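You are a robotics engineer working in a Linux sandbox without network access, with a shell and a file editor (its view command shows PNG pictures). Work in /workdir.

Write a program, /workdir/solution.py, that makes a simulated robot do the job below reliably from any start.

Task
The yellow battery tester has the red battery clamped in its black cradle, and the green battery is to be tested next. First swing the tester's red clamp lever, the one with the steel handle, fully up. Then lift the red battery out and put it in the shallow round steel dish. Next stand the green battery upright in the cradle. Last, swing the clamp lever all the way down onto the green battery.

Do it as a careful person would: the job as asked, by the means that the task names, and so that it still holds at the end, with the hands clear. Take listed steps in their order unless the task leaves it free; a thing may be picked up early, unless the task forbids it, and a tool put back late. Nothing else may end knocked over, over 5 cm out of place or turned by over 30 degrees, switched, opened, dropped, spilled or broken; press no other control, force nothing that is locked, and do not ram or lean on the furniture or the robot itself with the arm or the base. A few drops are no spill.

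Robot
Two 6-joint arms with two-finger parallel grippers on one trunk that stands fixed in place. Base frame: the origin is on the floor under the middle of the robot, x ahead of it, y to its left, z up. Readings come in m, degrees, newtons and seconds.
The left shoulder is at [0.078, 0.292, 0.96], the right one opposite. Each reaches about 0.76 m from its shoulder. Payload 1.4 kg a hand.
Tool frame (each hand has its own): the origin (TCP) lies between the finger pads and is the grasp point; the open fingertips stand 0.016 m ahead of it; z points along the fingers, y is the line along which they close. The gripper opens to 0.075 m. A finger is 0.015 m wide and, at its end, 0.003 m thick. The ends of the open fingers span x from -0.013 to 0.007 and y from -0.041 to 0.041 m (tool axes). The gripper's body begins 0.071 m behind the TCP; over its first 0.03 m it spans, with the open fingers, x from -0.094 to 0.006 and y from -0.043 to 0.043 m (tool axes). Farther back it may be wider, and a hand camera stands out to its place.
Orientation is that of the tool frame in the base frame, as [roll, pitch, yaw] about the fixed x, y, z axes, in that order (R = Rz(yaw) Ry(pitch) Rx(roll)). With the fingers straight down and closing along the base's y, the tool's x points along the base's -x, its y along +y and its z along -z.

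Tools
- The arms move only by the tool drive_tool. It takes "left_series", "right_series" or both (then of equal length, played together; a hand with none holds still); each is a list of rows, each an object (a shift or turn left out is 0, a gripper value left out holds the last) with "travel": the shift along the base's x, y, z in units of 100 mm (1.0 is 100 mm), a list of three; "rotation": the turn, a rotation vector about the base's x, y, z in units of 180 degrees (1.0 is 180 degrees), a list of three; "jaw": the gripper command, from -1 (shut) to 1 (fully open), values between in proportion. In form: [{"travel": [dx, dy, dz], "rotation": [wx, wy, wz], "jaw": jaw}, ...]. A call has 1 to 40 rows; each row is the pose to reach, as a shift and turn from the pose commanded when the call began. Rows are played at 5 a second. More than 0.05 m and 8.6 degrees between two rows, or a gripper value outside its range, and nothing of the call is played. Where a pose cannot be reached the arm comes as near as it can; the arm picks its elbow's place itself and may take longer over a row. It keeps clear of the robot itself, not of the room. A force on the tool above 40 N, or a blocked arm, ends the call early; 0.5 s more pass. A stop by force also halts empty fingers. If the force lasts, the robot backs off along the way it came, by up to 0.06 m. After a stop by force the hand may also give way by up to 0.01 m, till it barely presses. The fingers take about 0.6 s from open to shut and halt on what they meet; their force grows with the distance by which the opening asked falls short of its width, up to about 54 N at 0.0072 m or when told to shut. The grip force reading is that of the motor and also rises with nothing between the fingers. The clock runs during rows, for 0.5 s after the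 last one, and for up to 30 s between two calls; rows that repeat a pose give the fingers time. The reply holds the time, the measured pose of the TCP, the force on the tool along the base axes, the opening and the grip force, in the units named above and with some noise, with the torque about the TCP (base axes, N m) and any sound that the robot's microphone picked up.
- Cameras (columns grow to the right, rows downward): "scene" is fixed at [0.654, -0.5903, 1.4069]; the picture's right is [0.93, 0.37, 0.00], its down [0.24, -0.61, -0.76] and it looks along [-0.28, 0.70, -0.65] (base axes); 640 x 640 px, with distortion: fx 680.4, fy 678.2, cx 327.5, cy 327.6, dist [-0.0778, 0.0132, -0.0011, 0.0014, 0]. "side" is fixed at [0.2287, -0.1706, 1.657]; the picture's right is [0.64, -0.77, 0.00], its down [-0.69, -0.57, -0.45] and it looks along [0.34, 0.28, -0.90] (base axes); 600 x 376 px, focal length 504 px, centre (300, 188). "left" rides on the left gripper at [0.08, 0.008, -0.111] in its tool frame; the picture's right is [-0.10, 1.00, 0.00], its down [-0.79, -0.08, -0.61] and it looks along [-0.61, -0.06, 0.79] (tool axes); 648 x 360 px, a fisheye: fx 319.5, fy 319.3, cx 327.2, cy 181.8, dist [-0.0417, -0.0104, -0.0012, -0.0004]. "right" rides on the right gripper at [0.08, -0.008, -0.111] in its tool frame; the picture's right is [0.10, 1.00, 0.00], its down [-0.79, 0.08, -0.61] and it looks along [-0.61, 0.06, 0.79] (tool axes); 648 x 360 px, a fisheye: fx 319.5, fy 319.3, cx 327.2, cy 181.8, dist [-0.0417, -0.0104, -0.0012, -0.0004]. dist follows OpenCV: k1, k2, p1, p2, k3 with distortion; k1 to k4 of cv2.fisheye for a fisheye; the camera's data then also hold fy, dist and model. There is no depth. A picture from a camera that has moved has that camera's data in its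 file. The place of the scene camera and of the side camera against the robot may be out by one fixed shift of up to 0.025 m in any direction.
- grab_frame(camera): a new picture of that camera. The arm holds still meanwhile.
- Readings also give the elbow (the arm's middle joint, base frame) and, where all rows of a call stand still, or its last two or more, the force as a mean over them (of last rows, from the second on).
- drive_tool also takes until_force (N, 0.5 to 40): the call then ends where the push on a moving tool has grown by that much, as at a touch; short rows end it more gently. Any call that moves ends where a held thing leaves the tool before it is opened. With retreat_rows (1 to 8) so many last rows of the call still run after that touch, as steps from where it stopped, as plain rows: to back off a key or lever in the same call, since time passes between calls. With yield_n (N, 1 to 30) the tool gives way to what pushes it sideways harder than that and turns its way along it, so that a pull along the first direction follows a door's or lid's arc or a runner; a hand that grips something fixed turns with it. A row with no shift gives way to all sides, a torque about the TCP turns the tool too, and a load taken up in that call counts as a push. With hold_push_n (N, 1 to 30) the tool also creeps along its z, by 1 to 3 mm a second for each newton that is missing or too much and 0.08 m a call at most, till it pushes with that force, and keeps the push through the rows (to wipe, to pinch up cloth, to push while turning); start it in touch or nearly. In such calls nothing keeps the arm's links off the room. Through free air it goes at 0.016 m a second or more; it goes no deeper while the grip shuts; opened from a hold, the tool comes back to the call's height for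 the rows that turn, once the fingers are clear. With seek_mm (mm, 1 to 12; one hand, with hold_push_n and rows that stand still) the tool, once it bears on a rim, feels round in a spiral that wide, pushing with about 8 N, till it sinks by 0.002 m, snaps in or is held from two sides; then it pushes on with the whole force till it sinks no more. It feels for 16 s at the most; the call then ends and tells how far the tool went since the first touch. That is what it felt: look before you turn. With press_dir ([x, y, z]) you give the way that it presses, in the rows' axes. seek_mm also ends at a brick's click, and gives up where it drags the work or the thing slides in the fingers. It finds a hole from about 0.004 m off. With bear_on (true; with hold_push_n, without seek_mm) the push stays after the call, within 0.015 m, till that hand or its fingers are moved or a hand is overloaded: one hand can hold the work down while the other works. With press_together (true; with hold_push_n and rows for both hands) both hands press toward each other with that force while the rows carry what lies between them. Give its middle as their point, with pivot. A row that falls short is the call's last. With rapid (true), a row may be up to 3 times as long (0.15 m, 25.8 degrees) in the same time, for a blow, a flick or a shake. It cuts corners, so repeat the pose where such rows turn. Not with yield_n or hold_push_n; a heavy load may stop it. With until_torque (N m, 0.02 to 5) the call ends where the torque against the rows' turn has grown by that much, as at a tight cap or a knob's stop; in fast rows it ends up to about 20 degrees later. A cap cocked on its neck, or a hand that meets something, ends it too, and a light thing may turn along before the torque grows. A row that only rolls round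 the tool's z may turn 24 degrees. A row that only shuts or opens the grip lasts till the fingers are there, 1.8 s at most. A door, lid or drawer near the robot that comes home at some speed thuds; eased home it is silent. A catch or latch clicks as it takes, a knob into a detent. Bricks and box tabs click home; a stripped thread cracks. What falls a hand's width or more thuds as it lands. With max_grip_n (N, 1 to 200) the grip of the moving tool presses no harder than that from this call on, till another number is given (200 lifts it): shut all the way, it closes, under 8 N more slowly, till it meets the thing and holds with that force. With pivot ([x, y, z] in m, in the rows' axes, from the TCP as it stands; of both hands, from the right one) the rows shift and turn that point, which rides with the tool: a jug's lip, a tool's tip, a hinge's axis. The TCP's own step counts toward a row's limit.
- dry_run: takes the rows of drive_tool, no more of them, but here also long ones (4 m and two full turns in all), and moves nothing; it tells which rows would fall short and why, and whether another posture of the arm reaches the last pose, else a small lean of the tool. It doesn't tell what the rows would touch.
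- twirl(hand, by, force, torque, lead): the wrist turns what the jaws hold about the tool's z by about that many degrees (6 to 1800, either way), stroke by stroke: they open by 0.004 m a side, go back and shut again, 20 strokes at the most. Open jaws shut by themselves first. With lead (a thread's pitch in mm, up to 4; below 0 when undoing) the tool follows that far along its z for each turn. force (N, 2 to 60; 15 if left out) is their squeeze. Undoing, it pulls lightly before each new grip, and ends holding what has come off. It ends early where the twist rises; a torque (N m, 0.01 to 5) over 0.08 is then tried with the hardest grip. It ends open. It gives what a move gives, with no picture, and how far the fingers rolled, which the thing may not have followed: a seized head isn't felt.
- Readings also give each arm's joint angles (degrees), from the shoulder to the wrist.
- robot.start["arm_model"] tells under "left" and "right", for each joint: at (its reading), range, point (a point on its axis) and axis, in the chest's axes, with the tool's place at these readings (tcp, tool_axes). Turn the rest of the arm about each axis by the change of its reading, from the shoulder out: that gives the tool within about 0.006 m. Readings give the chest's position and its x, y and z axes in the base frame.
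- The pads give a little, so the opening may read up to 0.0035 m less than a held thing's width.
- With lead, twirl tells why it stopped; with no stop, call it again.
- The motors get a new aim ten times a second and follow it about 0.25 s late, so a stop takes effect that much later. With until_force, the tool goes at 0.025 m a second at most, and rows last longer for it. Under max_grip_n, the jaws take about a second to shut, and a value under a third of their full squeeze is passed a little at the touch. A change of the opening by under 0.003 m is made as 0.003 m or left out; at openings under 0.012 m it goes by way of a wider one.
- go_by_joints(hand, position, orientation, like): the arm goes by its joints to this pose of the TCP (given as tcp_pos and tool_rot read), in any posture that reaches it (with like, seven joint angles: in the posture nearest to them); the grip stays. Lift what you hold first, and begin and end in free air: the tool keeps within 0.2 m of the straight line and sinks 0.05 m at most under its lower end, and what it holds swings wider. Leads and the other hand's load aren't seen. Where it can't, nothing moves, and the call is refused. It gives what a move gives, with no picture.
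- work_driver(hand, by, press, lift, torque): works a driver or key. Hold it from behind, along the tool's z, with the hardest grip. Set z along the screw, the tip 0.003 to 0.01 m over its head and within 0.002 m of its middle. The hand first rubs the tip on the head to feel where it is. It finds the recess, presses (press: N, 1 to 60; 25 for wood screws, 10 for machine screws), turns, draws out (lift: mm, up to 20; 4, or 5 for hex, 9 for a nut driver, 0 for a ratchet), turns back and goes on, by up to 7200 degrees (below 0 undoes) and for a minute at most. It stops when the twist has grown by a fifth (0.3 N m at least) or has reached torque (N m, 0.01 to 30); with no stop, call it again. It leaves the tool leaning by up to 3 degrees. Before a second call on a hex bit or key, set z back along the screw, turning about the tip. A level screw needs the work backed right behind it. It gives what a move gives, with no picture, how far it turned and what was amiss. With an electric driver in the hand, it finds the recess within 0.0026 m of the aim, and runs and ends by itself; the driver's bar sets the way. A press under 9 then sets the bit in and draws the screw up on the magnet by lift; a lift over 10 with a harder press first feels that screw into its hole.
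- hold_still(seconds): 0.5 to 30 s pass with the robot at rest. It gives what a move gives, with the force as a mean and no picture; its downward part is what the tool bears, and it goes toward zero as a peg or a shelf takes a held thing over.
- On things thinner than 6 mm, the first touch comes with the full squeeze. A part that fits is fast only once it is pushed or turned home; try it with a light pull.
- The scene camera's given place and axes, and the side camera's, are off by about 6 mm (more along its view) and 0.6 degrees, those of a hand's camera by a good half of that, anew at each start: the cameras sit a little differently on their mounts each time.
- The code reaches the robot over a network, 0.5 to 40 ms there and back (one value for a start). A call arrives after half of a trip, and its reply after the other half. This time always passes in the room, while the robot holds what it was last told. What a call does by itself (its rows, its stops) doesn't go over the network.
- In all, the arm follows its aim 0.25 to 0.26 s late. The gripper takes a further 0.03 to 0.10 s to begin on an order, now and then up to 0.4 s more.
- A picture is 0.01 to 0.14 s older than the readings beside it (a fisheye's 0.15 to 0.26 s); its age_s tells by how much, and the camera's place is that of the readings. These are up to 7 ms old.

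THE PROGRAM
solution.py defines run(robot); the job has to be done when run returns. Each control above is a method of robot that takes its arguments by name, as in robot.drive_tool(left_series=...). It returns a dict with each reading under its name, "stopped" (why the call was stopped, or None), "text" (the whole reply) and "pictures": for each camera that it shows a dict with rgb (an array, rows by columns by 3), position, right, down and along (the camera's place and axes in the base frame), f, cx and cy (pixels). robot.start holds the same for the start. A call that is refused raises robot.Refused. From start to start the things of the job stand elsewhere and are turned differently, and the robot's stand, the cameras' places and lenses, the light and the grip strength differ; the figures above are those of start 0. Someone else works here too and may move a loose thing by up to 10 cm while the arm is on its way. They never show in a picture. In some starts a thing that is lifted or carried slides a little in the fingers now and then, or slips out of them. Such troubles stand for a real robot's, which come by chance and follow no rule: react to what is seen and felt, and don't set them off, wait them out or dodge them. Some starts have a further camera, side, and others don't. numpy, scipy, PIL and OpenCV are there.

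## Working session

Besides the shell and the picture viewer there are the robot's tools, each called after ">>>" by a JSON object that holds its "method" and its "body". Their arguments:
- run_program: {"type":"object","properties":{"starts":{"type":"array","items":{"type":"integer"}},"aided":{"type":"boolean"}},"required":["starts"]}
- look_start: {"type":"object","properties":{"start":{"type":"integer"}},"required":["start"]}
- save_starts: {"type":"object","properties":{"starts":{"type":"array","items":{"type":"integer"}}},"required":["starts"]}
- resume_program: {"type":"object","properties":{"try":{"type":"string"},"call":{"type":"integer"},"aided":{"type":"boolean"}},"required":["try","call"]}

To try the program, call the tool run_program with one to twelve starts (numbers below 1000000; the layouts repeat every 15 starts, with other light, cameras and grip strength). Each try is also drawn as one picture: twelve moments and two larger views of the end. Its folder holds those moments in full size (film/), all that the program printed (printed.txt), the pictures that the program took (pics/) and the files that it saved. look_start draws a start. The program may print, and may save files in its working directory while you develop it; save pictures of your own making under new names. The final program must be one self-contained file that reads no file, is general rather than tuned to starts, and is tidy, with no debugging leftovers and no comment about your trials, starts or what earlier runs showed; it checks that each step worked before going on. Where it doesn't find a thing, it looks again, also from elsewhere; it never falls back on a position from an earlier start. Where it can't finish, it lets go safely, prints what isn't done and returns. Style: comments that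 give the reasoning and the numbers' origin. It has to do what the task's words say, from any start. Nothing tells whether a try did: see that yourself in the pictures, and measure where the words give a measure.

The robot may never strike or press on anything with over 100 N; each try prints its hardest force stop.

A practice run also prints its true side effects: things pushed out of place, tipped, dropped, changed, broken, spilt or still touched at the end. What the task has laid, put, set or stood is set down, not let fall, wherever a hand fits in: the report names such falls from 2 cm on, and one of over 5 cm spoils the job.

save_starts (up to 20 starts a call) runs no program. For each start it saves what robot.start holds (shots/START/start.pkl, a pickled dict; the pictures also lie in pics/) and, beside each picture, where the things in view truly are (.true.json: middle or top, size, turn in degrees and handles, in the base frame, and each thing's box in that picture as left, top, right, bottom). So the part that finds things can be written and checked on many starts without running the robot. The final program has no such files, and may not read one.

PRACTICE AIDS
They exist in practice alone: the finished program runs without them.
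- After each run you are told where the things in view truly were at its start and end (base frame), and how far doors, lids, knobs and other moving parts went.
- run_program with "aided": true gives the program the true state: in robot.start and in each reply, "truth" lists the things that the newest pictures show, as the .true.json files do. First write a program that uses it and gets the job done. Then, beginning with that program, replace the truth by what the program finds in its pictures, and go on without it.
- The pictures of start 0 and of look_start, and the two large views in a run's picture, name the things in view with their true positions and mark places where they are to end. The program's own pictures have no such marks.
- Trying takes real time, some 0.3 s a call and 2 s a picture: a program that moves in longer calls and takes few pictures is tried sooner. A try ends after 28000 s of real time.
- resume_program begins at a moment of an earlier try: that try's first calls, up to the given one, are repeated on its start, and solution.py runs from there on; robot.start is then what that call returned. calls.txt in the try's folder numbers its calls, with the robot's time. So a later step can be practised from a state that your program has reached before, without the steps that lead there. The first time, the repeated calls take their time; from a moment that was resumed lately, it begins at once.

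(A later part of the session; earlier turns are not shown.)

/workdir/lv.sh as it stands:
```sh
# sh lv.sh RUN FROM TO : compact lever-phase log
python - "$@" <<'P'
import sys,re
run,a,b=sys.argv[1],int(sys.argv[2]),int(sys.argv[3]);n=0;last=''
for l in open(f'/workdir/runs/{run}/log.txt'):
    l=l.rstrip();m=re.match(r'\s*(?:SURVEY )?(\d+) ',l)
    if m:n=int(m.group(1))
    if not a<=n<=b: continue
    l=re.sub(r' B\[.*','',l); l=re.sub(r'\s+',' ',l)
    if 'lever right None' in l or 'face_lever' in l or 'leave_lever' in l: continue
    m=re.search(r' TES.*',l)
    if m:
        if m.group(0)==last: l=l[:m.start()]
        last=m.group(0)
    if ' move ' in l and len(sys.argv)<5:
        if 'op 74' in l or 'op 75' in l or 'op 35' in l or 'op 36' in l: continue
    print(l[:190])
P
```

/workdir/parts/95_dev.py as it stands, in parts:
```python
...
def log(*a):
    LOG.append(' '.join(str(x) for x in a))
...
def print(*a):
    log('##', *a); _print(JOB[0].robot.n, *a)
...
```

>>> {"method": "run_program", "body": {"starts": [50,51,52,53,54,55,56,57,58,59,60,61], "aided": true}}

```text
start 50: the program ran to its end; ended at 441 s after 195 calls; force stops 0; side effects: none; picture: runs/028_start50/film.png
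truly, at the start (base frame, m): battery tester contact arm middle [0.559, 0.102, 0.884], turned to 1.1 degrees (shut 0.0, open 100.0); torch battery middle [0.549, 0.102, 0.837], turned -90.0 degrees; steel parts dish middle [0.375, -0.169, 0.793], turned 133.0 degrees; torch battery middle [0.472, 0.188, 0.81], turned 32.0 degrees; battery tester cradle top [0.55, 0.102, 0.807], turned -90.0 degrees; battery tester test button middle [0.537, 0.018, 0.811], slid to -0.0 (shut 0.0, open 0.005); battery tester middle [0.571, 0.058, 0.826], turned -90.0 degrees; new spark plug middle [0.66, 0.266, 0.829], turned -90.0 degrees; dry ball bearing middle [0.6, -0.179, 0.787], turned -90.0 degrees; combination spanner middle [0.56, 0.423, 0.783], turned -90.0 degrees
truly, at the end (base frame, m): battery tester contact arm middle [0.561, 0.103, 0.884], turned to 1.2 degrees (shut 0.0, open 100.0); torch battery middle [0.375, -0.17, 0.814], turned -153.0 degrees; steel parts dish middle [0.375, -0.169, 0.793], turned 133.0 degrees; torch battery middle [0.554, 0.102, 0.837], turned 56.0 degrees; battery tester cradle top [0.552, 0.103, 0.807], turned -90.0 degrees; combination spanner middle [0.56, 0.423, 0.783], turned -90.0 degrees; sanding block middle [0.59, -0.58, 0.797], turned -90.0 degrees
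truly, parts that move: battery tester contact arm turns from 0 (shut) to 100 (open) degrees: 1.1 at the start, 1.1 to 100 on the way, 1.2 at the end; battery tester test button slides from 0 (shut) to 5 (open) mm: -0 at the start, -0 to -0 on the way, -0 at the end; bearing packer lid turns from 0 (shut) to 100 (open) degrees: -0 at the start, -0 to -0 on the way, -0 at the end; bearing packer lever turns from 0 (shut) to 14 (open) degrees: -0 at the start, -0 to -0 on the way, -0 at the end
4 Step: swing the lever up
44 Step: swing the lever up
76 Step: put the red battery in the dish
104 Step: stand the green battery in the cradle
120 Trouble: the green battery left the fingers
123 Step: stand the green battery in the cradle
151 Step: swing the lever down
195 Done: the red battery is in the dish, and the green one is clamped in the cradle.

start 51: the program ran to its end; ended at 384 s after 166 calls; force stops 0; side effects: none; picture: runs/028_start51/film.png
truly, at the start (base frame, m): battery tester contact arm middle [0.459, 0.118, 0.884], turned to 1.1 degrees (shut 0.0, open 100.0); torch battery middle [0.449, 0.118, 0.837], turned -90.0 degrees; steel parts dish middle [0.287, -0.153, 0.793], turned 179.0 degrees; torch battery middle [0.376, 0.11, 0.81], turned 9.0 degrees; battery tester cradle top [0.45, 0.118, 0.807], turned -90.0 degrees; battery tester test button middle [0.437, 0.034, 0.811], slid to -0.0 (shut 0.0, open 0.005); battery tester middle [0.471, 0.074, 0.826], turned -90.0 degrees; dry ball bearing middle [0.5, -0.163, 0.787], turned -90.0 degrees; new spark plug middle [0.56, 0.282, 0.829], turned -90.0 degrees; combination spanner middle [0.46, 0.439, 0.783], turned -90.0 degrees; cylinder head middle [0.56, 0.327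, 0.799], turned -90.0 degrees; old spark plug middle [0.56, 0.372, 0.829], turned -90.0 degrees; bearing packer lid middle [0.596, -0.268, 0.827], turned to -0.0 degrees (shut 0.0, open 100.0)
truly, at the end (base frame, m): battery tester contact arm middle [0.467, 0.119, 0.884], turned to 1.2 degrees (shut 0.0, open 100.0); torch battery middle [0.297, -0.153, 0.814], turned -147.0 degrees; steel parts dish middle [0.287, -0.153, 0.793], turned 179.0 degrees; torch battery middle [0.46, 0.117, 0.837], turned 31.0 degrees; battery tester cradle top [0.458, 0.119, 0.807], turned -90.0 degrees; combination spanner middle [0.46, 0.439, 0.783], turned -90.0 degrees; sanding block middle [0.49, -0.58, 0.797], turned -90.0 degrees; old spark plug middle [0.56, 0.372, 0.829], turned -90.0 degrees; bearing packer lever middle [0.598, -0.368, 0.876], turned to -0.0 degrees (shut 0.0, open 14.0); new spark plug middle [0.56, 0.282, 0.829], turned -90.0 degrees; cylinder head middle [0.56, 0.327, 0.799], turned -90.0 degrees; socket middle [0.58, 0.46, 0.797], turned -90.0 degrees; bearing packer lid middle [0.596, -0.268, 0.827], turned to -0.0 degrees (shut 0.0, open 100.0); dry ball bearing middle [0.5, -0.163, 0.787], turned -90.0 degrees; polishing pad middle [0.6, -0.58, 0.794]
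truly, parts that move: battery tester contact arm turns from 0 (shut) to 100 (open) degrees: 1.1 at the start, 0.9 to 100 on the way, 1.2 at the end; battery tester test button slides from 0 (shut) to 5 (open) mm: -0 at the start, -0 to -0 on the way, -0 at the end; bearing packer lid turns from 0 (shut) to 100 (open) degrees: -0 at the start, -0 to -0 on the way, -0 at the end; bearing packer lever turns from 0 (shut) to 14 (open) degrees: -0 at the start, -0 to -0 on the way, -0 at the end
4 Step: swing the lever up
43 Step: swing the lever up
75 Step: put the red battery in the dish
103 Step: stand the green battery in the cradle
135 Step: swing the lever down
166 Done: the red battery is in the dish, and the green one is clamped in the cradle.

start 52: the program ran to its end; ended at 405 s after 188 calls; force stops 0; side effects: none; picture: runs/028_start52/film.png
truly, at the start (base frame, m): battery tester contact arm middle [0.509, 0.038, 0.884], turned to 1.2 degrees (shut 0.0, open 100.0); torch battery middle [0.5, 0.038, 0.837], turned -90.0 degrees; steel parts dish middle [0.366, -0.067, 0.793], turned -122.0 degrees; torch battery middle [0.46, 0.234, 0.81], turned 9.0 degrees; battery tester cradle top [0.5, 0.038, 0.807], turned -90.0 degrees; dry ball bearing middle [0.55, -0.243, 0.787], turned -90.0 degrees; bearing packer lid middle [0.646, -0.348, 0.827], turned to -0.0 degrees (shut 0.0, open 100.0); battery tester test button middle [0.487, -0.046, 0.811], slid to -0.0 (shut 0.0, open 0.005); bearing packer lever middle [0.648, -0.448, 0.876], turned to -0.0 degrees (shut 0.0, open 14.0); bearing packer middle [0.67, -0.393, 0.809], turned -90.0 degrees; battery tester middle [0.521, -0.006, 0.826], turned -90.0 degrees; sanding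 block middle [0.54, -0.63, 0.797], turned -90.0 degrees; combination spanner middle [0.51, 0.359, 0.783], turned -90.0 degrees; new spark plug middle [0.61, 0.202, 0.829], turned -90.0 degrees; old spark plug middle [0.61, 0.292, 0.829], turned -90.0 degrees; cylinder head middle [0.61, 0.247, 0.799], turned -90.0 degrees
truly, at the end (base frame, m): battery tester contact arm middle [0.514, 0.038, 0.884], turned to 1.2 degrees (shut 0.0, open 100.0); torch battery middle [0.362, -0.055, 0.814], turned -142.0 degrees; steel parts dish middle [0.366, -0.067, 0.793], turned -122.0 degrees; torch battery middle [0.508, 0.039, 0.837], turned -3.0 degrees; battery tester cradle top [0.505, 0.039, 0.807], turned -91.0 degrees; combination spanner middle [0.51, 0.359, 0.783], turned -90.0 degrees; sanding block middle [0.54, -0.63, 0.797], turned -90.0 degrees; bearing packer lever middle [0.648, -0.448, 0.876], turned to -0.0 degrees (shut 0.0, open 14.0); dry ball bearing middle [0.55, -0.243, 0.787], turned -90.0 degrees; old spark plug middle [0.61, 0.292, 0.829], turned -90.0 degrees; socket middle [0.63, 0.41, 0.797], turned -90.0 degrees; bearing packer lid middle [0.646, -0.348, 0.827], turned to -0.0 degrees (shut 0.0, open 100.0)
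truly, parts that move: battery tester contact arm turns from 0 (shut) to 100 (open) degrees: 1.2 at the start, 1.1 to 100 on the way, 1.2 at the end; bearing packer lid turns from 0 (shut) to 100 (open) degrees: -0 at the start, -0 to -0 on the way, -0 at the end; battery tester test button slides from 0 (shut) to 5 (open) mm: -0 at the start, -0 to -0 on the way, -0 at the end; bearing packer lever turns from 0 (shut) to 14 (open) degrees: -0 at the start, -0 to -0 on the way, -0 at the end; crane pump lever turns from 0 (shut) to 40 (open) degrees: -0 at the start, -0 to -0 on the way, -0 at the end
4 Step: swing the lever up
45 Step: swing the lever up
78 Step: put the red battery in the dish
107 Step: stand the green battery in the cradle
142 Step: swing the lever down
188 Done: the red battery is in the dish, and the green one is clamped in the cradle.

start 53: the program ran to its end; ended at 402 s after 177 calls; force stops 0; side effects: none; picture: runs/028_start53/film.png
truly, at the start (base frame, m): battery tester contact arm middle [0.509, 0.092, 0.884], turned to 1.2 degrees (shut 0.0, open 100.0); torch battery middle [0.499, 0.092, 0.837], turned -90.0 degrees; steel parts dish middle [0.348, -0.19, 0.793], turned 23.0 degrees; torch battery middle [0.427, 0.165, 0.81], turned 105.0 degrees; battery tester cradle top [0.5, 0.092, 0.807], turned -90.0 degrees; dry ball bearing middle [0.55, -0.19, 0.787], turned -90.0 degrees; bearing packer lid middle [0.646, -0.295, 0.827], turned to -0.0 degrees (shut 0.0, open 100.0); bearing packer lever middle [0.648, -0.395, 0.876], turned to -0.0 degrees (shut 0.0, open 14.0); bearing packer middle [0.67, -0.34, 0.809], turned -90.0 degrees; battery tester test button middle [0.487, 0.008, 0.811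], slid to -0.0 (shut 0.0, open 0.005); sanding block middle [0.54, -0.58, 0.797], turned -90.0 degrees; battery tester middle [0.521, 0.048, 0.826], turned -90.0 degrees; new spark plug middle [0.61, 0.255, 0.829], turned -90.0 degrees; polishing pad middle [0.65, -0.58, 0.794]; cylinder head middle [0.61, 0.3, 0.799], turned -90.0 degrees; combination spanner middle [0.51, 0.412, 0.783], turned -90.0 degrees
truly, at the end (base frame, m): battery tester contact arm middle [0.506, 0.097, 0.884], turned to 1.2 degrees (shut 0.0, open 100.0); torch battery middle [0.352, -0.193, 0.814], turned -142.0 degrees; steel parts dish middle [0.348, -0.19, 0.793], turned 24.0 degrees; torch battery middle [0.499, 0.095, 0.837], turned 125.0 degrees; battery tester cradle top [0.496, 0.097, 0.807], turned -90.0 degrees; combination spanner middle [0.51, 0.412, 0.783], turned -90.0 degrees; sanding block middle [0.54, -0.58, 0.797], turned -90.0 degrees; old spark plug middle [0.61, 0.345, 0.829], turned -90.0 degrees; bearing packer lever middle [0.648, -0.395, 0.876], turned to -0.0 degrees (shut 0.0, open 14.0); socket middle [0.63, 0.46, 0.797], turned -90.0 degrees; cylinder head middle [0.61, 0.3, 0.799], turned -90.0 degrees; new spark plug middle [0.61, 0.255, 0.829], turned -90.0 degrees
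truly, parts that move: battery tester contact arm turns from 0 (shut) to 100 (open) degrees: 1.2 at the start, 0.8 to 100 on the way, 1.2 at the end; bearing packer lid turns from 0 (shut) to 100 (open) degrees: -0 at the start, -0 to -0 on the way, -0 at the end; bearing packer lever turns from 0 (shut) to 14 (open) degrees: -0 at the start, -0 to -0 on the way, -0 at the end; battery tester test button slides from 0 (shut) to 5 (open) mm: -0 at the start, -0 to -0 on the way, -0 at the end
4 Step: swing the lever up
43 Step: swing the lever up
75 Step: put the red battery in the dish
102 Step: stand the green battery in the cradle
132 Step: swing the lever down
177 Done: the red battery is in the dish, and the green one is clamped in the cradle.

start 54: the program ran to its end; ended at 432 s after 203 calls; force stops 0; side effects: none; picture: runs/028_start54/film.png
truly, at the start (base frame, m): battery tester contact arm middle [0.559, 0.161, 0.884], turned to 1.2 degrees (shut 0.0, open 100.0); torch battery middle [0.549, 0.161, 0.837], turned -90.0 degrees; steel parts dish middle [0.46, -0.06, 0.793], turned -90.0 degrees; torch battery middle [0.55, 0.28, 0.81], turned -90.0 degrees; battery tester cradle top [0.549, 0.161, 0.807], turned -90.0 degrees; sanding block middle [0.59, -0.48, 0.797], turned -90.0 degrees; dry ball bearing middle [0.6, -0.12, 0.787], turned -90.0 degrees; bearing packer lever middle [0.698, -0.325, 0.876], turned to -0.0 degrees (shut 0.0, open 14.0); bearing packer lid middle [0.696, -0.225, 0.827], turned to -0.0 degrees (shut 0.0, open 100.0); bearing packer middle [0.72, -0.27, 0.809], turned -90.0 degrees; polishing pad middle [0.7, -0.48, 0.794]; battery tester test button middle [0.537, 0.077, 0.811], slid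 to -0.0 (shut 0.0, open 0.005); scouring pad middle [0.65, -0.59, 0.795]; battery tester middle [0.57, 0.117, 0.826], turned -90.0 degrees; combination spanner middle [0.56, 0.482, 0.783], turned -90.0 degrees; new spark plug middle [0.66, 0.325, 0.829], turned -90.0 degrees
truly, at the end (base frame, m): battery tester contact arm middle [0.558, 0.167, 0.884], turned to 1.2 degrees (shut 0.0, open 100.0); torch battery middle [0.462, -0.061, 0.814], turned -133.0 degrees; steel parts dish middle [0.46, -0.06, 0.793], turned -90.0 degrees; torch battery middle [0.551, 0.168, 0.837], turned -102.0 degrees; battery tester cradle top [0.549, 0.167, 0.807], turned -90.0 degrees; combination spanner middle [0.56, 0.482, 0.783], turned -90.0 degrees; sanding block middle [0.59, -0.48, 0.797], turned -90.0 degrees; old spark plug middle [0.66, 0.415, 0.829], turned -90.0 degrees
truly, parts that move: battery tester contact arm turns from 0 (shut) to 100 (open) degrees: 1.2 at the start, 0.9 to 100 on the way, 1.2 at the end; bearing packer lever turns from 0 (shut) to 14 (open) degrees: -0 at the start, -0 to -0 on the way, -0 at the end; bearing packer lid turns from 0 (shut) to 100 (open) degrees: -0 at the start, -0 to -0 on the way, -0 at the end; battery tester test button slides from 0 (shut) to 5 (open) mm: -0 at the start, -0 to -0 on the way, -0 at the end
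4 Step: swing the lever up
60 Step: swing the lever up
93 Step: put the red battery in the dish
121 Step: stand the green battery in the cradle
152 Step: swing the lever down
203 Done: the red battery is in the dish, and the green one is clamped in the cradle.

start 55: the program ran to its end; ended at 380 s after 174 calls; force stops 0; side effects: none; picture: runs/028_start55/film.png
truly, at the start (base frame, m): battery tester contact arm middle [0.509, 0.178, 0.884], turned to 1.1 degrees (shut 0.0, open 100.0); torch battery middle [0.499, 0.178, 0.837], turned -90.0 degrees; steel parts dish middle [0.294, -0.092, 0.793], turned 12.0 degrees; torch battery middle [0.47, 0.325, 0.81], turned -173.0 degrees; battery tester cradle top [0.5, 0.178, 0.807], turned -90.0 degrees; bearing packer lever middle [0.648, -0.308, 0.876], turned to -0.0 degrees (shut 0.0, open 14.0); dry ball bearing middle [0.55, -0.103, 0.787], turned -90.0 degrees; bearing packer lid middle [0.646, -0.208, 0.827], turned to -0.0 degrees (shut 0.0, open 100.0); sanding block middle [0.54, -0.53, 0.797], turned -90.0 degrees; bearing packer middle [0.67, -0.253, 0.809], turned -90.0 degrees; battery tester test button middle [0.487, 0.094, 0.811], slid to -0.0 (shut 0.0, open 0.005); polishing pad middle [0.65, -0.53, 0.794]; battery tester middle [0.521, 0.134, 0.826], turned -90.0 degrees; new spark plug middle [0.61, 0.342, 0.829], turned -90.0 degrees; combination spanner middle [0.51, 0.499, 0.783], turned -90.0 degrees; scouring pad middle [0.6, -0.64, 0.795]
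truly, at the end (base frame, m): battery tester contact arm middle [0.508, 0.181, 0.884], turned to 1.2 degrees (shut 0.0, open 100.0); torch battery middle [0.299, -0.096, 0.814], turned -153.0 degrees; steel parts dish middle [0.294, -0.092, 0.793], turned 12.0 degrees; torch battery middle [0.501, 0.181, 0.837], turned 169.0 degrees; battery tester cradle top [0.499, 0.181, 0.807], turned -90.0 degrees; combination spanner middle [0.51, 0.499, 0.783], turned -90.0 degrees; sanding block middle [0.54, -0.53, 0.797], turned -90.0 degrees; old spark plug middle [0.61, 0.432, 0.829], turned -90.0 degrees; new spark plug middle [0.61, 0.342, 0.829], turned -90.0 degrees; cylinder head middle [0.61, 0.387, 0.799], turned -90.0 degrees; bearing packer lever middle [0.648, -0.308, 0.876], turned to -0.0 degrees (shut 0.0, open 14.0); battery tester test button middle [0.487, 0.097, 0.811], slid to -0.0 (shut 0.0, open 0.005); socket middle [0.63, 0.51, 0.797], turned -90.0 degrees; battery tester middle [0.52, 0.137, 0.826], turned -90.0 degrees
truly, parts that move: battery tester contact arm turns from 0 (shut) to 100 (open) degrees: 1.1 at the start, 0.9 to 100 on the way, 1.2 at the end; bearing packer lever turns from 0 (shut) to 14 (open) degrees: -0 at the start, -0 to -0 on the way, -0 at the end; bearing packer lid turns from 0 (shut) to 100 (open) degrees: -0 at the start, -0 to -0 on the way, -0 at the end; battery tester test button slides from 0 (shut) to 5 (open) mm: -0 at the start, -0 to -0 on the way, -0 at the end
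4 Step: swing the lever up
44 Step: swing the lever up
76 Step: put the red battery in the dish
103 Step: stand the green battery in the cradle
131 Step: swing the lever down
174 Done: the red battery is in the dish, and the green one is clamped in the cradle.

start 56: the program ran to its end; ended at 415 s after 180 calls; force stops 0; side effects: none; picture: runs/028_start56/film.png
truly, at the start (base frame, m): battery tester contact arm middle [0.509, 0.061, 0.884], turned to 1.2 degrees (shut 0.0, open 100.0); torch battery middle [0.499, 0.061, 0.837], turned -90.0 degrees; steel parts dish middle [0.41, -0.16, 0.793], turned -90.0 degrees; torch battery middle [0.5, 0.18, 0.81], turned -90.0 degrees; battery tester cradle top [0.499, 0.061, 0.807], turned -90.0 degrees; battery tester test button middle [0.487, -0.023, 0.811], slid to -0.0 (shut 0.0, open 0.005); battery tester middle [0.52, 0.017, 0.826], turned -90.0 degrees; dry ball bearing middle [0.55, -0.22, 0.787], turned -90.0 degrees; new spark plug middle [0.61, 0.225, 0.829], turned -90.0 degrees; combination spanner middle [0.51, 0.382, 0.783], turned -90.0 degrees
truly, at the end (base frame, m): battery tester contact arm middle [0.51, 0.064, 0.884], turned to 1.2 degrees (shut 0.0, open 100.0); torch battery middle [0.41, -0.165, 0.814], turned -147.0 degrees; steel parts dish middle [0.41, -0.16, 0.793], turned -90.0 degrees; torch battery middle [0.504, 0.061, 0.837], turned -89.0 degrees; battery tester cradle top [0.501, 0.064, 0.807], turned -89.0 degrees; combination spanner middle [0.51, 0.382, 0.783], turned -90.0 degrees; old spark plug middle [0.61, 0.315, 0.829], turned -90.0 degrees; socket middle [0.63, 0.46, 0.797], turned -90.0 degrees; cylinder head middle [0.61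, 0.27, 0.799], turned -90.0 degrees; new spark plug middle [0.61, 0.225, 0.829], turned -90.0 degrees
truly, parts that move: battery tester contact arm turns from 0 (shut) to 100 (open) degrees: 1.2 at the start, 0.9 to 100 on the way, 1.2 at the end; battery tester test button slides from 0 (shut) to 5 (open) mm: -0 at the start, -0 to -0 on the way, -0 at the end; bearing packer lever turns from 0 (shut) to 14 (open) degrees: -0 at the start, -0 to -0 on the way, -0 at the end; bearing packer lid turns from 0 (shut) to 100 (open) degrees: -0 at the start, -0 to -0 on the way, -0 at the end
5 Step: swing the lever up
47 Step: swing the lever up
78 Step: put the red battery in the dish
107 Step: stand the green battery in the cradle
135 Step: swing the lever down
180 Done: the red battery is in the dish, and the green one is clamped in the cradle.

start 57: the program ran to its end; ended at 459 s after 180 calls; force stops 0; side effects: none; picture: runs/028_start57/film.png
truly, at the start (base frame, m): battery tester contact arm middle [0.509, 0.095, 0.884], turned to 1.2 degrees (shut 0.0, open 100.0); torch battery middle [0.499, 0.095, 0.837], turned -90.0 degrees; steel parts dish middle [0.409, -0.262, 0.793], turned 24.0 degrees; torch battery middle [0.471, 0.244, 0.81], turned 63.0 degrees; battery tester cradle top [0.5, 0.095, 0.807], turned -90.0 degrees; battery tester test button middle [0.487, 0.011, 0.811], slid to -0.0 (shut 0.0, open 0.005); battery tester middle [0.521, 0.051, 0.826], turned -90.0 degrees; dry ball bearing middle [0.55, -0.186, 0.787], turned -90.0 degrees; new spark plug middle [0.61, 0.259, 0.829], turned -90.0 degrees; combination spanner middle [0.51, 0.416, 0.783], turned -90.0 degrees; old spark plug middle [0.61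, 0.349, 0.829], turned -90.0 degrees; cylinder head middle [0.61, 0.304, 0.799], turned -90.0 degrees
truly, at the end (base frame, m): battery tester contact arm middle [0.513, 0.097, 0.884], turned to 1.2 degrees (shut 0.0, open 100.0); torch battery middle [0.41, -0.259, 0.814], turned -150.0 degrees; steel parts dish middle [0.409, -0.262, 0.793], turned 24.0 degrees; torch battery middle [0.506, 0.097, 0.837], turned 63.0 degrees; battery tester cradle top [0.504, 0.097, 0.807], turned -90.0 degrees; sanding block middle [0.54, -0.58, 0.797], turned -90.0 degrees; bearing packer lever middle [0.648, -0.391, 0.876], turned to -0.0 degrees (shut 0.0, open 14.0); dry ball bearing middle [0.55, -0.186, 0.787], turned -90.0 degrees
truly, parts that move: battery tester contact arm turns from 0 (shut) to 100 (open) degrees: 1.2 at the start, 1 to 100 on the way, 1.2 at the end; battery tester test button slides from 0 (shut) to 5 (open) mm: -0 at the start, -0 to -0 on the way, -0 at the end; bearing packer lever turns from 0 (shut) to 14 (open) degrees: -0 at the start, -0 to -0 on the way, -0 at the end; bearing packer lid turns from 0 (shut) to 100 (open) degrees: -0 at the start, -0 to -0 on the way, -0 at the end; crane pump lever turns from 0 (shut) to 40 (open) degrees: -0 at the start, -0 to -0 on the way, -0 at the end
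5 Step: swing the lever up
44 Step: swing the lever up
78 Step: put the red battery in the dish
105 Step: stand the green battery in the cradle
135 Step: swing the lever down
180 Done: the red battery is in the dish, and the green one is clamped in the cradle.

start 58: the program ran to its end; ended at 459 s after 213 calls; force stops 0; side effects: none; picture: runs/028_start58/film.png
truly, at the start (base frame, m): battery tester contact arm middle [0.609, 0.111, 0.884], turned to 1.2 degrees (shut 0.0, open 100.0); torch battery middle [0.599, 0.111, 0.837], turned -90.0 degrees; steel parts dish middle [0.51, -0.11, 0.793], turned -90.0 degrees; torch battery middle [0.6, 0.23, 0.81], turned -90.0 degrees; battery tester cradle top [0.599, 0.111, 0.807], turned -90.0 degrees; battery tester test button middle [0.587, 0.027, 0.811], slid to -0.0 (shut 0.0, open 0.005); battery tester middle [0.62, 0.067, 0.826], turned -90.0 degrees
truly, at the end (base frame, m): battery tester contact arm middle [0.614, 0.113, 0.884], turned to 1.2 degrees (shut 0.0, open 100.0); torch battery middle [0.511, -0.112, 0.814], turned -118.0 degrees; steel parts dish middle [0.51, -0.11, 0.793], turned -90.0 degrees; torch battery middle [0.606, 0.113, 0.837], turned -104.0 degrees; battery tester cradle top [0.604, 0.113, 0.807], turned -90.0 degrees; combination spanner middle [0.61, 0.432, 0.783], turned -90.0 degrees
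truly, parts that move: battery tester contact arm turns from 0 (shut) to 100 (open) degrees: 1.2 at the start, 1 to 100 on the way, 1.2 at the end; battery tester test button slides from 0 (shut) to 5 (open) mm: -0 at the start, -0 to -0 on the way, -0 at the end; bearing packer lid turns from 0 (shut) to 100 (open) degrees: -0 at the start, -0 to -0 on the way, -0 at the end; bearing packer lever turns from 0 (shut) to 14 (open) degrees: -0 at the start, -0 to -0 on the way, -0 at the end
5 Step: swing the lever up
61 Step: swing the lever up
104 Step: put the red battery in the dish
130 Step: stand the green battery in the cradle
167 Step: swing the lever down
213 Done: the red battery is in the dish, and the green one is clamped in the cradle.

start 59: the program ran to its end; ended at 540 s after 249 calls; force stops 0; side effects: none; picture: runs/028_start59/film.png
truly, at the start (base frame, m): battery tester contact arm middle [0.609, 0.061, 0.884], turned to 1.2 degrees (shut 0.0, open 100.0); torch battery middle [0.599, 0.061, 0.837], turned -90.0 degrees; steel parts dish middle [0.51, -0.16, 0.793], turned -90.0 degrees; torch battery middle [0.6, 0.18, 0.81], turned -90.0 degrees; battery tester cradle top [0.599, 0.061, 0.807], turned -90.0 degrees; battery tester test button middle [0.587, -0.023, 0.811], slid to -0.0 (shut 0.0, open 0.005); battery tester middle [0.62, 0.017, 0.826], turned -90.0 degrees; combination spanner middle [0.61, 0.382, 0.783], turned -90.0 degrees
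truly, at the end (base frame, m): battery tester contact arm middle [0.617, 0.063, 0.884], turned to 1.2 degrees (shut 0.0, open 100.0); torch battery middle [0.516, -0.165, 0.814], turned -128.0 degrees; steel parts dish middle [0.51, -0.16, 0.793], turned -90.0 degrees; torch battery middle [0.611, 0.063, 0.837], turned -88.0 degrees; battery tester cradle top [0.608, 0.063, 0.807], turned -91.0 degrees; combination spanner middle [0.61, 0.382, 0.783], turned -90.0 degrees
truly, parts that move: battery tester contact arm turns from 0 (shut) to 100 (open) degrees: 1.2 at the start, 1 to 100 on the way, 1.2 at the end; battery tester test button slides from 0 (shut) to 5 (open) mm: -0 at the start, -0 to -0 on the way, -0 at the end; bearing packer lid turns from 0 (shut) to 100 (open) degrees: -0 at the start, -0 to -0 on the way, -0 at the end; bearing packer lever turns from 0 (shut) to 14 (open) degrees: -0 at the start, -0 to -0 on the way, -0 at the end
4 Step: swing the lever up
42 Trouble: the fingers shut to 47 mm, which isn't the lever's width
51 Step: swing the lever up
88 Step: swing the lever up
133 Step: put the red battery in the dish
162 Step: stand the green battery in the cradle
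201 Step: swing the lever down
249 Done: the red battery is in the dish, and the green one is clamped in the cradle.

start 60: the program ran to its end; ended at 541 s after 258 calls; force stops 0; side effects: none; picture: runs/028_start60/film.png
truly, at the start (base frame, m): battery tester contact arm middle [0.609, 0.074, 0.884], turned to 1.2 degrees (shut 0.0, open 100.0); torch battery middle [0.6, 0.074, 0.837], turned -90.0 degrees; steel parts dish middle [0.511, -0.183, 0.793], turned -167.0 degrees; torch battery middle [0.601, 0.168, 0.81], turned -99.0 degrees; battery tester cradle top [0.6, 0.074, 0.807], turned -90.0 degrees; battery tester test button middle [0.587, -0.01, 0.811], slid to -0.0 (shut 0.0, open 0.005); battery tester middle [0.621, 0.03, 0.826], turned -90.0 degrees
truly, at the end (base frame, m): battery tester contact arm middle [0.613, 0.082, 0.884], turned to 1.2 degrees (shut 0.0, open 100.0); torch battery middle [0.519, -0.182, 0.814], turned -97.0 degrees; steel parts dish middle [0.511, -0.183, 0.793], turned -167.0 degrees; torch battery middle [0.607, 0.081, 0.837], turned -82.0 degrees; battery tester cradle top [0.604, 0.082, 0.807], turned -90.0 degrees; combination spanner middle [0.61, 0.395, 0.783], turned -90.0 degrees
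truly, parts that move: battery tester contact arm turns from 0 (shut) to 100 (open) degrees: 1.2 at the start, 0.5 to 97.7 on the way, 1.2 at the end; battery tester test button slides from 0 (shut) to 5 (open) mm: -0 at the start, -0 to -0 on the way, -0 at the end; bearing packer lid turns from 0 (shut) to 100 (open) degrees: -0 at the start, -0 to -0 on the way, -0 at the end; bearing packer lever turns from 0 (shut) to 14 (open) degrees: -0 at the start, -0 to -0 on the way, -0 at the end
4 Step: swing the lever up
63 Step: swing the lever up
109 Step: put the red battery in the dish
137 Step: stand the green battery in the cradle
178 Step: swing the lever down
228 Step: swing the lever down
258 Done: the red battery is in the dish, and the green one is clamped in the cradle.

start 61: the program ran to its end; ended at 462 s after 187 calls; force stops 0; side effects: none; picture: runs/028_start61/film.png
truly, at the start (base frame, m): battery tester contact arm middle [0.509, 0.143, 0.884], turned to 1.2 degrees (shut 0.0, open 100.0); torch battery middle [0.499, 0.143, 0.837], turned -90.0 degrees; steel parts dish middle [0.368, -0.18, 0.793], turned 6.0 degrees; torch battery middle [0.356, 0.291, 0.81], turned 57.0 degrees; battery tester cradle top [0.5, 0.143, 0.807], turned -90.0 degrees; dry ball bearing middle [0.55, -0.138, 0.787], turned -90.0 degrees; bearing packer lever middle [0.648, -0.343, 0.876], turned to -0.0 degrees (shut 0.0, open 14.0); bearing packer lid middle [0.646, -0.243, 0.827], turned to -0.0 degrees (shut 0.0, open 100.0); sanding block middle [0.54, -0.53, 0.797], turned -90.0 degrees; bearing packer middle [0.67, -0.288, 0.809], turned -90.0 degrees; battery tester test button middle [0.487, 0.059, 0.811], slid to -0.0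 (shut 0.0, open 0.005); battery tester middle [0.521, 0.099, 0.826], turned -90.0 degrees; polishing pad middle [0.65, -0.53, 0.794]; scouring pad middle [0.6, -0.64, 0.795]; new spark plug middle [0.61, 0.307, 0.829], turned -90.0 degrees; combination spanner middle [0.51, 0.464, 0.783], turned -90.0 degrees
truly, at the end (base frame, m): battery tester contact arm middle [0.51, 0.141, 0.884], turned to 1.2 degrees (shut 0.0, open 100.0); torch battery middle [0.374, -0.18, 0.814], turned -157.0 degrees; steel parts dish middle [0.368, -0.18, 0.793], turned 6.0 degrees; torch battery middle [0.504, 0.139, 0.837], turned -4.0 degrees; battery tester cradle top [0.501, 0.141, 0.807], turned -90.0 degrees; sanding block middle [0.54, -0.53, 0.797], turned -90.0 degrees; bearing packer lever middle [0.648, -0.343, 0.876], turned to -0.0 degrees (shut 0.0, open 14.0)
truly, parts that move: battery tester contact arm turns from 0 (shut) to 100 (open) degrees: 1.2 at the start, 1.1 to 100 on the way, 1.2 at the end; bearing packer lever turns from 0 (shut) to 14 (open) degrees: -0 at the start, -0 to -0 on the way, -0 at the end; bearing packer lid turns from 0 (shut) to 100 (open) degrees: -0 at the start, -0 to -0 on the way, -0 at the end; battery tester test button slides from 0 (shut) to 5 (open) mm: -0 at the start, -0 to -0 on the way, -0 at the end; crane pump lever turns from 0 (shut) to 40 (open) degrees: -0 at the start, -0 to -0 on the way, -0 at the end
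5 Step: swing the lever up
46 Step: swing the lever up
83 Step: put the red battery in the dish
111 Step: stand the green battery in the cradle
141 Step: swing the lever down
187 Done: the red battery is in the dish, and the green one is clamped in the cradle.
```

```bash
cd /workdir; python - <<'P'
import re,glob,numpy as np
for f in sorted(glob.glob('runs/02[3-8]_*/log.txt')):
    pos=[];
    for l in open(f):
        if "> pick ['green']" in l and len(pos) and 0: break
        if 'grip 3' in l and picked: break
        picked="> pick ['green']" in l or (len(pos) and picked)
        B=re.findall(r'B\[([^\]]*)\]',l)
        for b in B:
            p=np.array(eval(b))
            if abs(p[2]-.81)<.002: pos.append(p)
        if not pos: picked=False
    pos=np.array(pos)
    if len(pos) and np.ptp(pos,axis=0).max()>.004: print(f,pos[0],pos[-1])
P
sh lv.sh 028_start60 63 109 | cut -c1-170
```

```text
runs/025_start36/log.txt [0.376 0.11  0.81 ] [0.328 0.028 0.81 ]
runs/025_start41/log.txt [0.5  0.18 0.81] [0.5  0.18 0.81]
runs/028_start52/log.txt [0.46  0.234 0.81 ] [0.464 0.327 0.81 ]
runs/028_start60/log.txt [0.601 0.168 0.81 ] [0.611 0.227 0.81 ]
 63 side loc green sh 0.00 n 0 d [0. 0. 0.] [0. 0. 0.]
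 find_cells side green [(array([39.5, 90.6, 28.2]), np.float64(1.0), np.float64(1.02))]
 63 side loc green sh 1.00 n 39 d [ 0. 0.1 -0. ] [ 0.3 -0. -0. ]
 63 dish scene [-134.3 -230.4 0. ] 0.76
SURVEY 63 tester [578.1 64.7 780. ] 14.1 lev 14.6 {'red': (array([-0.4, -0. , 55.9]), 0), 'green': (array([39.4, 90.3, 29.4]), 1)} dish [-134.3 -230.4 0. ] cpu 12
 TESTER off home [-15. -2.8] 14.2
## Step: swing the lever up
 66 left loc tester sh 0.96 n 221 d [-1.3 24.5 0.7] [ 5.5 0.8 -0.9] LEV 15.0 TES [0.616, 0.033, 0.826] -76.0 t0
 66 lever left [14.19, 1.0] LEV 15.0
 > stroke [102.0]
 67 t155 l move [-43.3 1.5 130.2] err [-0.7 1.4 -1.9] [0.6 0.4 0.1] F [-2. 1. 2.] My 0.07 op 30.8 str
 68 left loc tester sh 0.79 n 92 d [ 6.4 -4.5 -3.2] [ 0.5 1.4 -0.7] LEV 15.0
 > take_lever []
 target tilt 78 yaw 0
 69 t157 l move [-27.8 -1.5 127.1] err [-2. -2. -1.3] [ 0.1 0.2 -0.2] F [-3. 3. 1.] My -0.02 op 30.8 str
 70 t159 l move [-25.5 -1.3 129.1] err [ 0.2 -1.3 0.7] [-0. -0. -0.1] F [-4. 1. 1.] My 0.05 op 30.8 str
 71 left loc tester sh 0.70 n 87 d [-0.7 2.6 -1.6] [-0.6 1.2 -0.8] LEV 15.0
 72 t161 l move [ -4.5 0.8 121.9] err [-0.8 0.6 -1.9] [0.1 0.3 0.1] F [-5. 3. 1.] My -0.04 op 30.8 str
 73 t162 l move [ -3.4 -0.8 124.5] err [ 0.6 -0.7 0.7] [-0.1 -0.2 -0.4] F [-1. -0. -2.] My -0.01 op 30.8 str
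 74 grip 7.0 F 54.1
 75 t170 l move [ 33.8 -6.8 141.2] err [2. 0.4 0.1] [-0.7 -0.1 0.6] F [-3. 1. -0.] My 0.00 op 7.0 str [ 0. 0. 0. 0. 0. -0.7]
 76 t171 l move [ 19.5 -1.1 141.2] err [-0. -0. -0.] [-0. 0. 0.1] F [-3. 2. -0.] My -0.05 op 7.0 str
 78 t175 l move [ -7.6 -0.8 164.2] err [ 3.2 0.1 -3.4] [ 0.1 -0.1 0.1] F [ 7. -2. -0.] My -0.03 op 33.0 str
 80 scene loc tester sh 1.00 n 246 d [ 6.8 0.2 -0. ] [-0. 0. -0.5] LEV 43.4 TES [0.627, 0.03, 0.826] -91.0 t0
 TESTER off home [6.8 0.2] -0.5
 81 left loc tester sh 0.98 n 243 d [-6.6 -2.7 5.7] [-0.8 -1.9 0.9] LEV 43.4 TES [0.627, 0.03, 0.826] -91.0 t0
 81 lever left [42.53, 0.93] LEV 43.4
 > stroke [102.0]
 82 t186 l move [-43.2 1.5 125.8] err [-2.8 1.5 -5.8] [0.7 0.8 0.2] F [0. 0. 2.] My 0.06 op 40.9 str
 83 left loc tester sh 0.81 n 114 d [ 6.7 -2.8 -5.9] [ 0.6 0.7 -0.1] LEV 43.4
 > take_lever []
 target tilt 78 yaw 0
 84 t188 l move [-21.6 -0.8 130.2] err [ 1.2 -0.9 2.3] [-0.4 -0.5 0.1] F [-4. 1. 1.] My -0.06 op 40.9 str
 85 left loc tester sh 0.72 n 104 d [ 1. 2.1 -0.9] [-0.5 0. -0.5] LEV 43.4
 86 t190 l move [ -1. 0.9 124.3] err [0.3 0.9 1. ] [ 0. 0. -0.1] F [-5. 1. 1.] My -0.02 op 40.9 str
 87 grip 17.2 F 49.3
 88 t198 l move [ 13.8 0.6 142.7] err [1.4 0.4 3.3] [ 0.1 -0.6 0.4] F [-3. 1. 0.] My 0.04 op 17.2 str [-0. 0.1 0. 0.1 -0.5 0. ]
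 89 t199 l move [ 20.9 0.7 142.8] err [ 0.3 -0. 0.1] [-0. -0. -0.] F [-7. 3. -2.] My -0.13 op 17.2 str
 91 t202 l move [ -8. 0.2 168.3] err [ 1.4 -0.5 -0.2] [-0.4 -0.4 0.1] F [ 5. -3. 0.] My -0.05 op 43.1 str
 93 scene loc tester sh 1.00 n 246 d [ 7.1 -0.5 0. ] [-0. 0. -0.6] LEV 72.3 TES [0.627, 0.029, 0.826] -91.0 t0
 TESTER off home [ 7.1 -0.5] -0.6
 94 left loc tester sh 0.98 n 236 d [-7.4 2.4 6.5] [ 0.3 -0.9 0.5] LEV 72.3 TES [0.627, 0.029, 0.826] -91.0 t0
 94 lever left [70.51, 0.98] LEV 72.3
 > stroke [102.0]
 95 t212 l move [-24.3 0.6 141. ] err [-1.5 0.6 -1.7] [0.1 0.7 0.1] F [-0. 0. 3.] My 0.02 op 40.9 str
 96 left loc tester sh 0.88 n 103 d [ 6.8 -1.7 -5.5] [ 1.1 -0.8 -0.3] LEV 72.3
 > take_lever []
 target tilt 78 yaw 0
 97 t214 l move [ -5.1 -1.5 138.9] err [ 0. -1.5 -0. ] [-0.3 0. -0. ] F [-4. 1. 1.] My 0.03 op 40.9 str
 98 left loc tester sh 0.73 n 110 d [4.6 1.4 0.2] [-0.5 -0.4 -1.2] LEV 72.3
 99 t217 l move [ 16.4 0.1 133.3] err [ 0. 0.1 -1. ] [0.6 0.1 0.1] F [-4. 2. 1.] My -0.04 op 40.9 str
 100 grip 17.2 F 49.2
 101 t224 l move [ 31. 1.3 141.5] err [2. 0.3 3.5] [-0.3 -0.7 0.1] F [-7. 4. -1.] My -0.10 op 17.2 str [ 0. 0.3 -0.3 0.7 -0. 0. ]
 102 t225 l move [ 38.4 0.3 141.6] err [ 0.2 -0.2 0.1] [0. 0.1 0. ] F [-8. 3. -1.] My -0.09 op 17.2 str
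 104 t228 l move [ 9. -1.5 166.1] err [ 2.3 -1.8 -0.1] [-0.2 -0.4 0. ] F [ 6. -2. 0.] My 0.01 op 43.1 str
 106 scene loc tester sh 0.99 n 244 d [ 7.8 -1.1 0. ] [-0. -0. -0.7] LEV 97.7 TES [0.628, 0.028, 0.826] -91.0 t0
 TESTER off home [ 7.8 -1.1] -0.7
 107 left loc tester sh 0.97 n 237 d [-11.3 4.8 3.6] [0.4 1.1 1.5] LEV 97.7 TES [0.628, 0.028, 0.826] -91.0 t0
 107 lever left [97.3, 0.94] LEV 97.7
 > withdraw []
 109 scene loc tester sh 1.00 n 248 d [0. 0. 0.] [-0. -0. 0.] LEV 97.7
 109 lever scene [97.09, 0.96] LEV 97.7
 109 scene loc red sh 1.00 n 55 d [-0.2 -0. -0.1] [ 0.1 -0.1 -0. ]
 109 scene loc green sh 0.00 n 0 d [0. 0. 0.] [0. 0. 0.]
 find_cells scene green [(array([ -7.8, 100. , 25.7]), np.float64(1.0), np.float64(0.99))]
 109 scene loc green sh 1.00 n 46 d [-0.1 -0.2 0.2] [-0.1 0.3 -0. ]
 109 dish scene [ -93.3 -259.2 0. ] 0.76
SURVEY 109 tester [600.9 66.4 780. ] -0.8 lev 97.1 {'red': (array([-0.2, -0. , 56. ]), 0), 'green': (array([-7.9, 95.3, 29.4]), 1)} dish [ -93.3 -259.2 0. ] cpu 19
 TESTER off home [ 7.8 -1.1] -0.7
## Step: put the red battery in the dish
 grip chosen right ((54, np.float64(19.133906960482975)),) cpu 20
```

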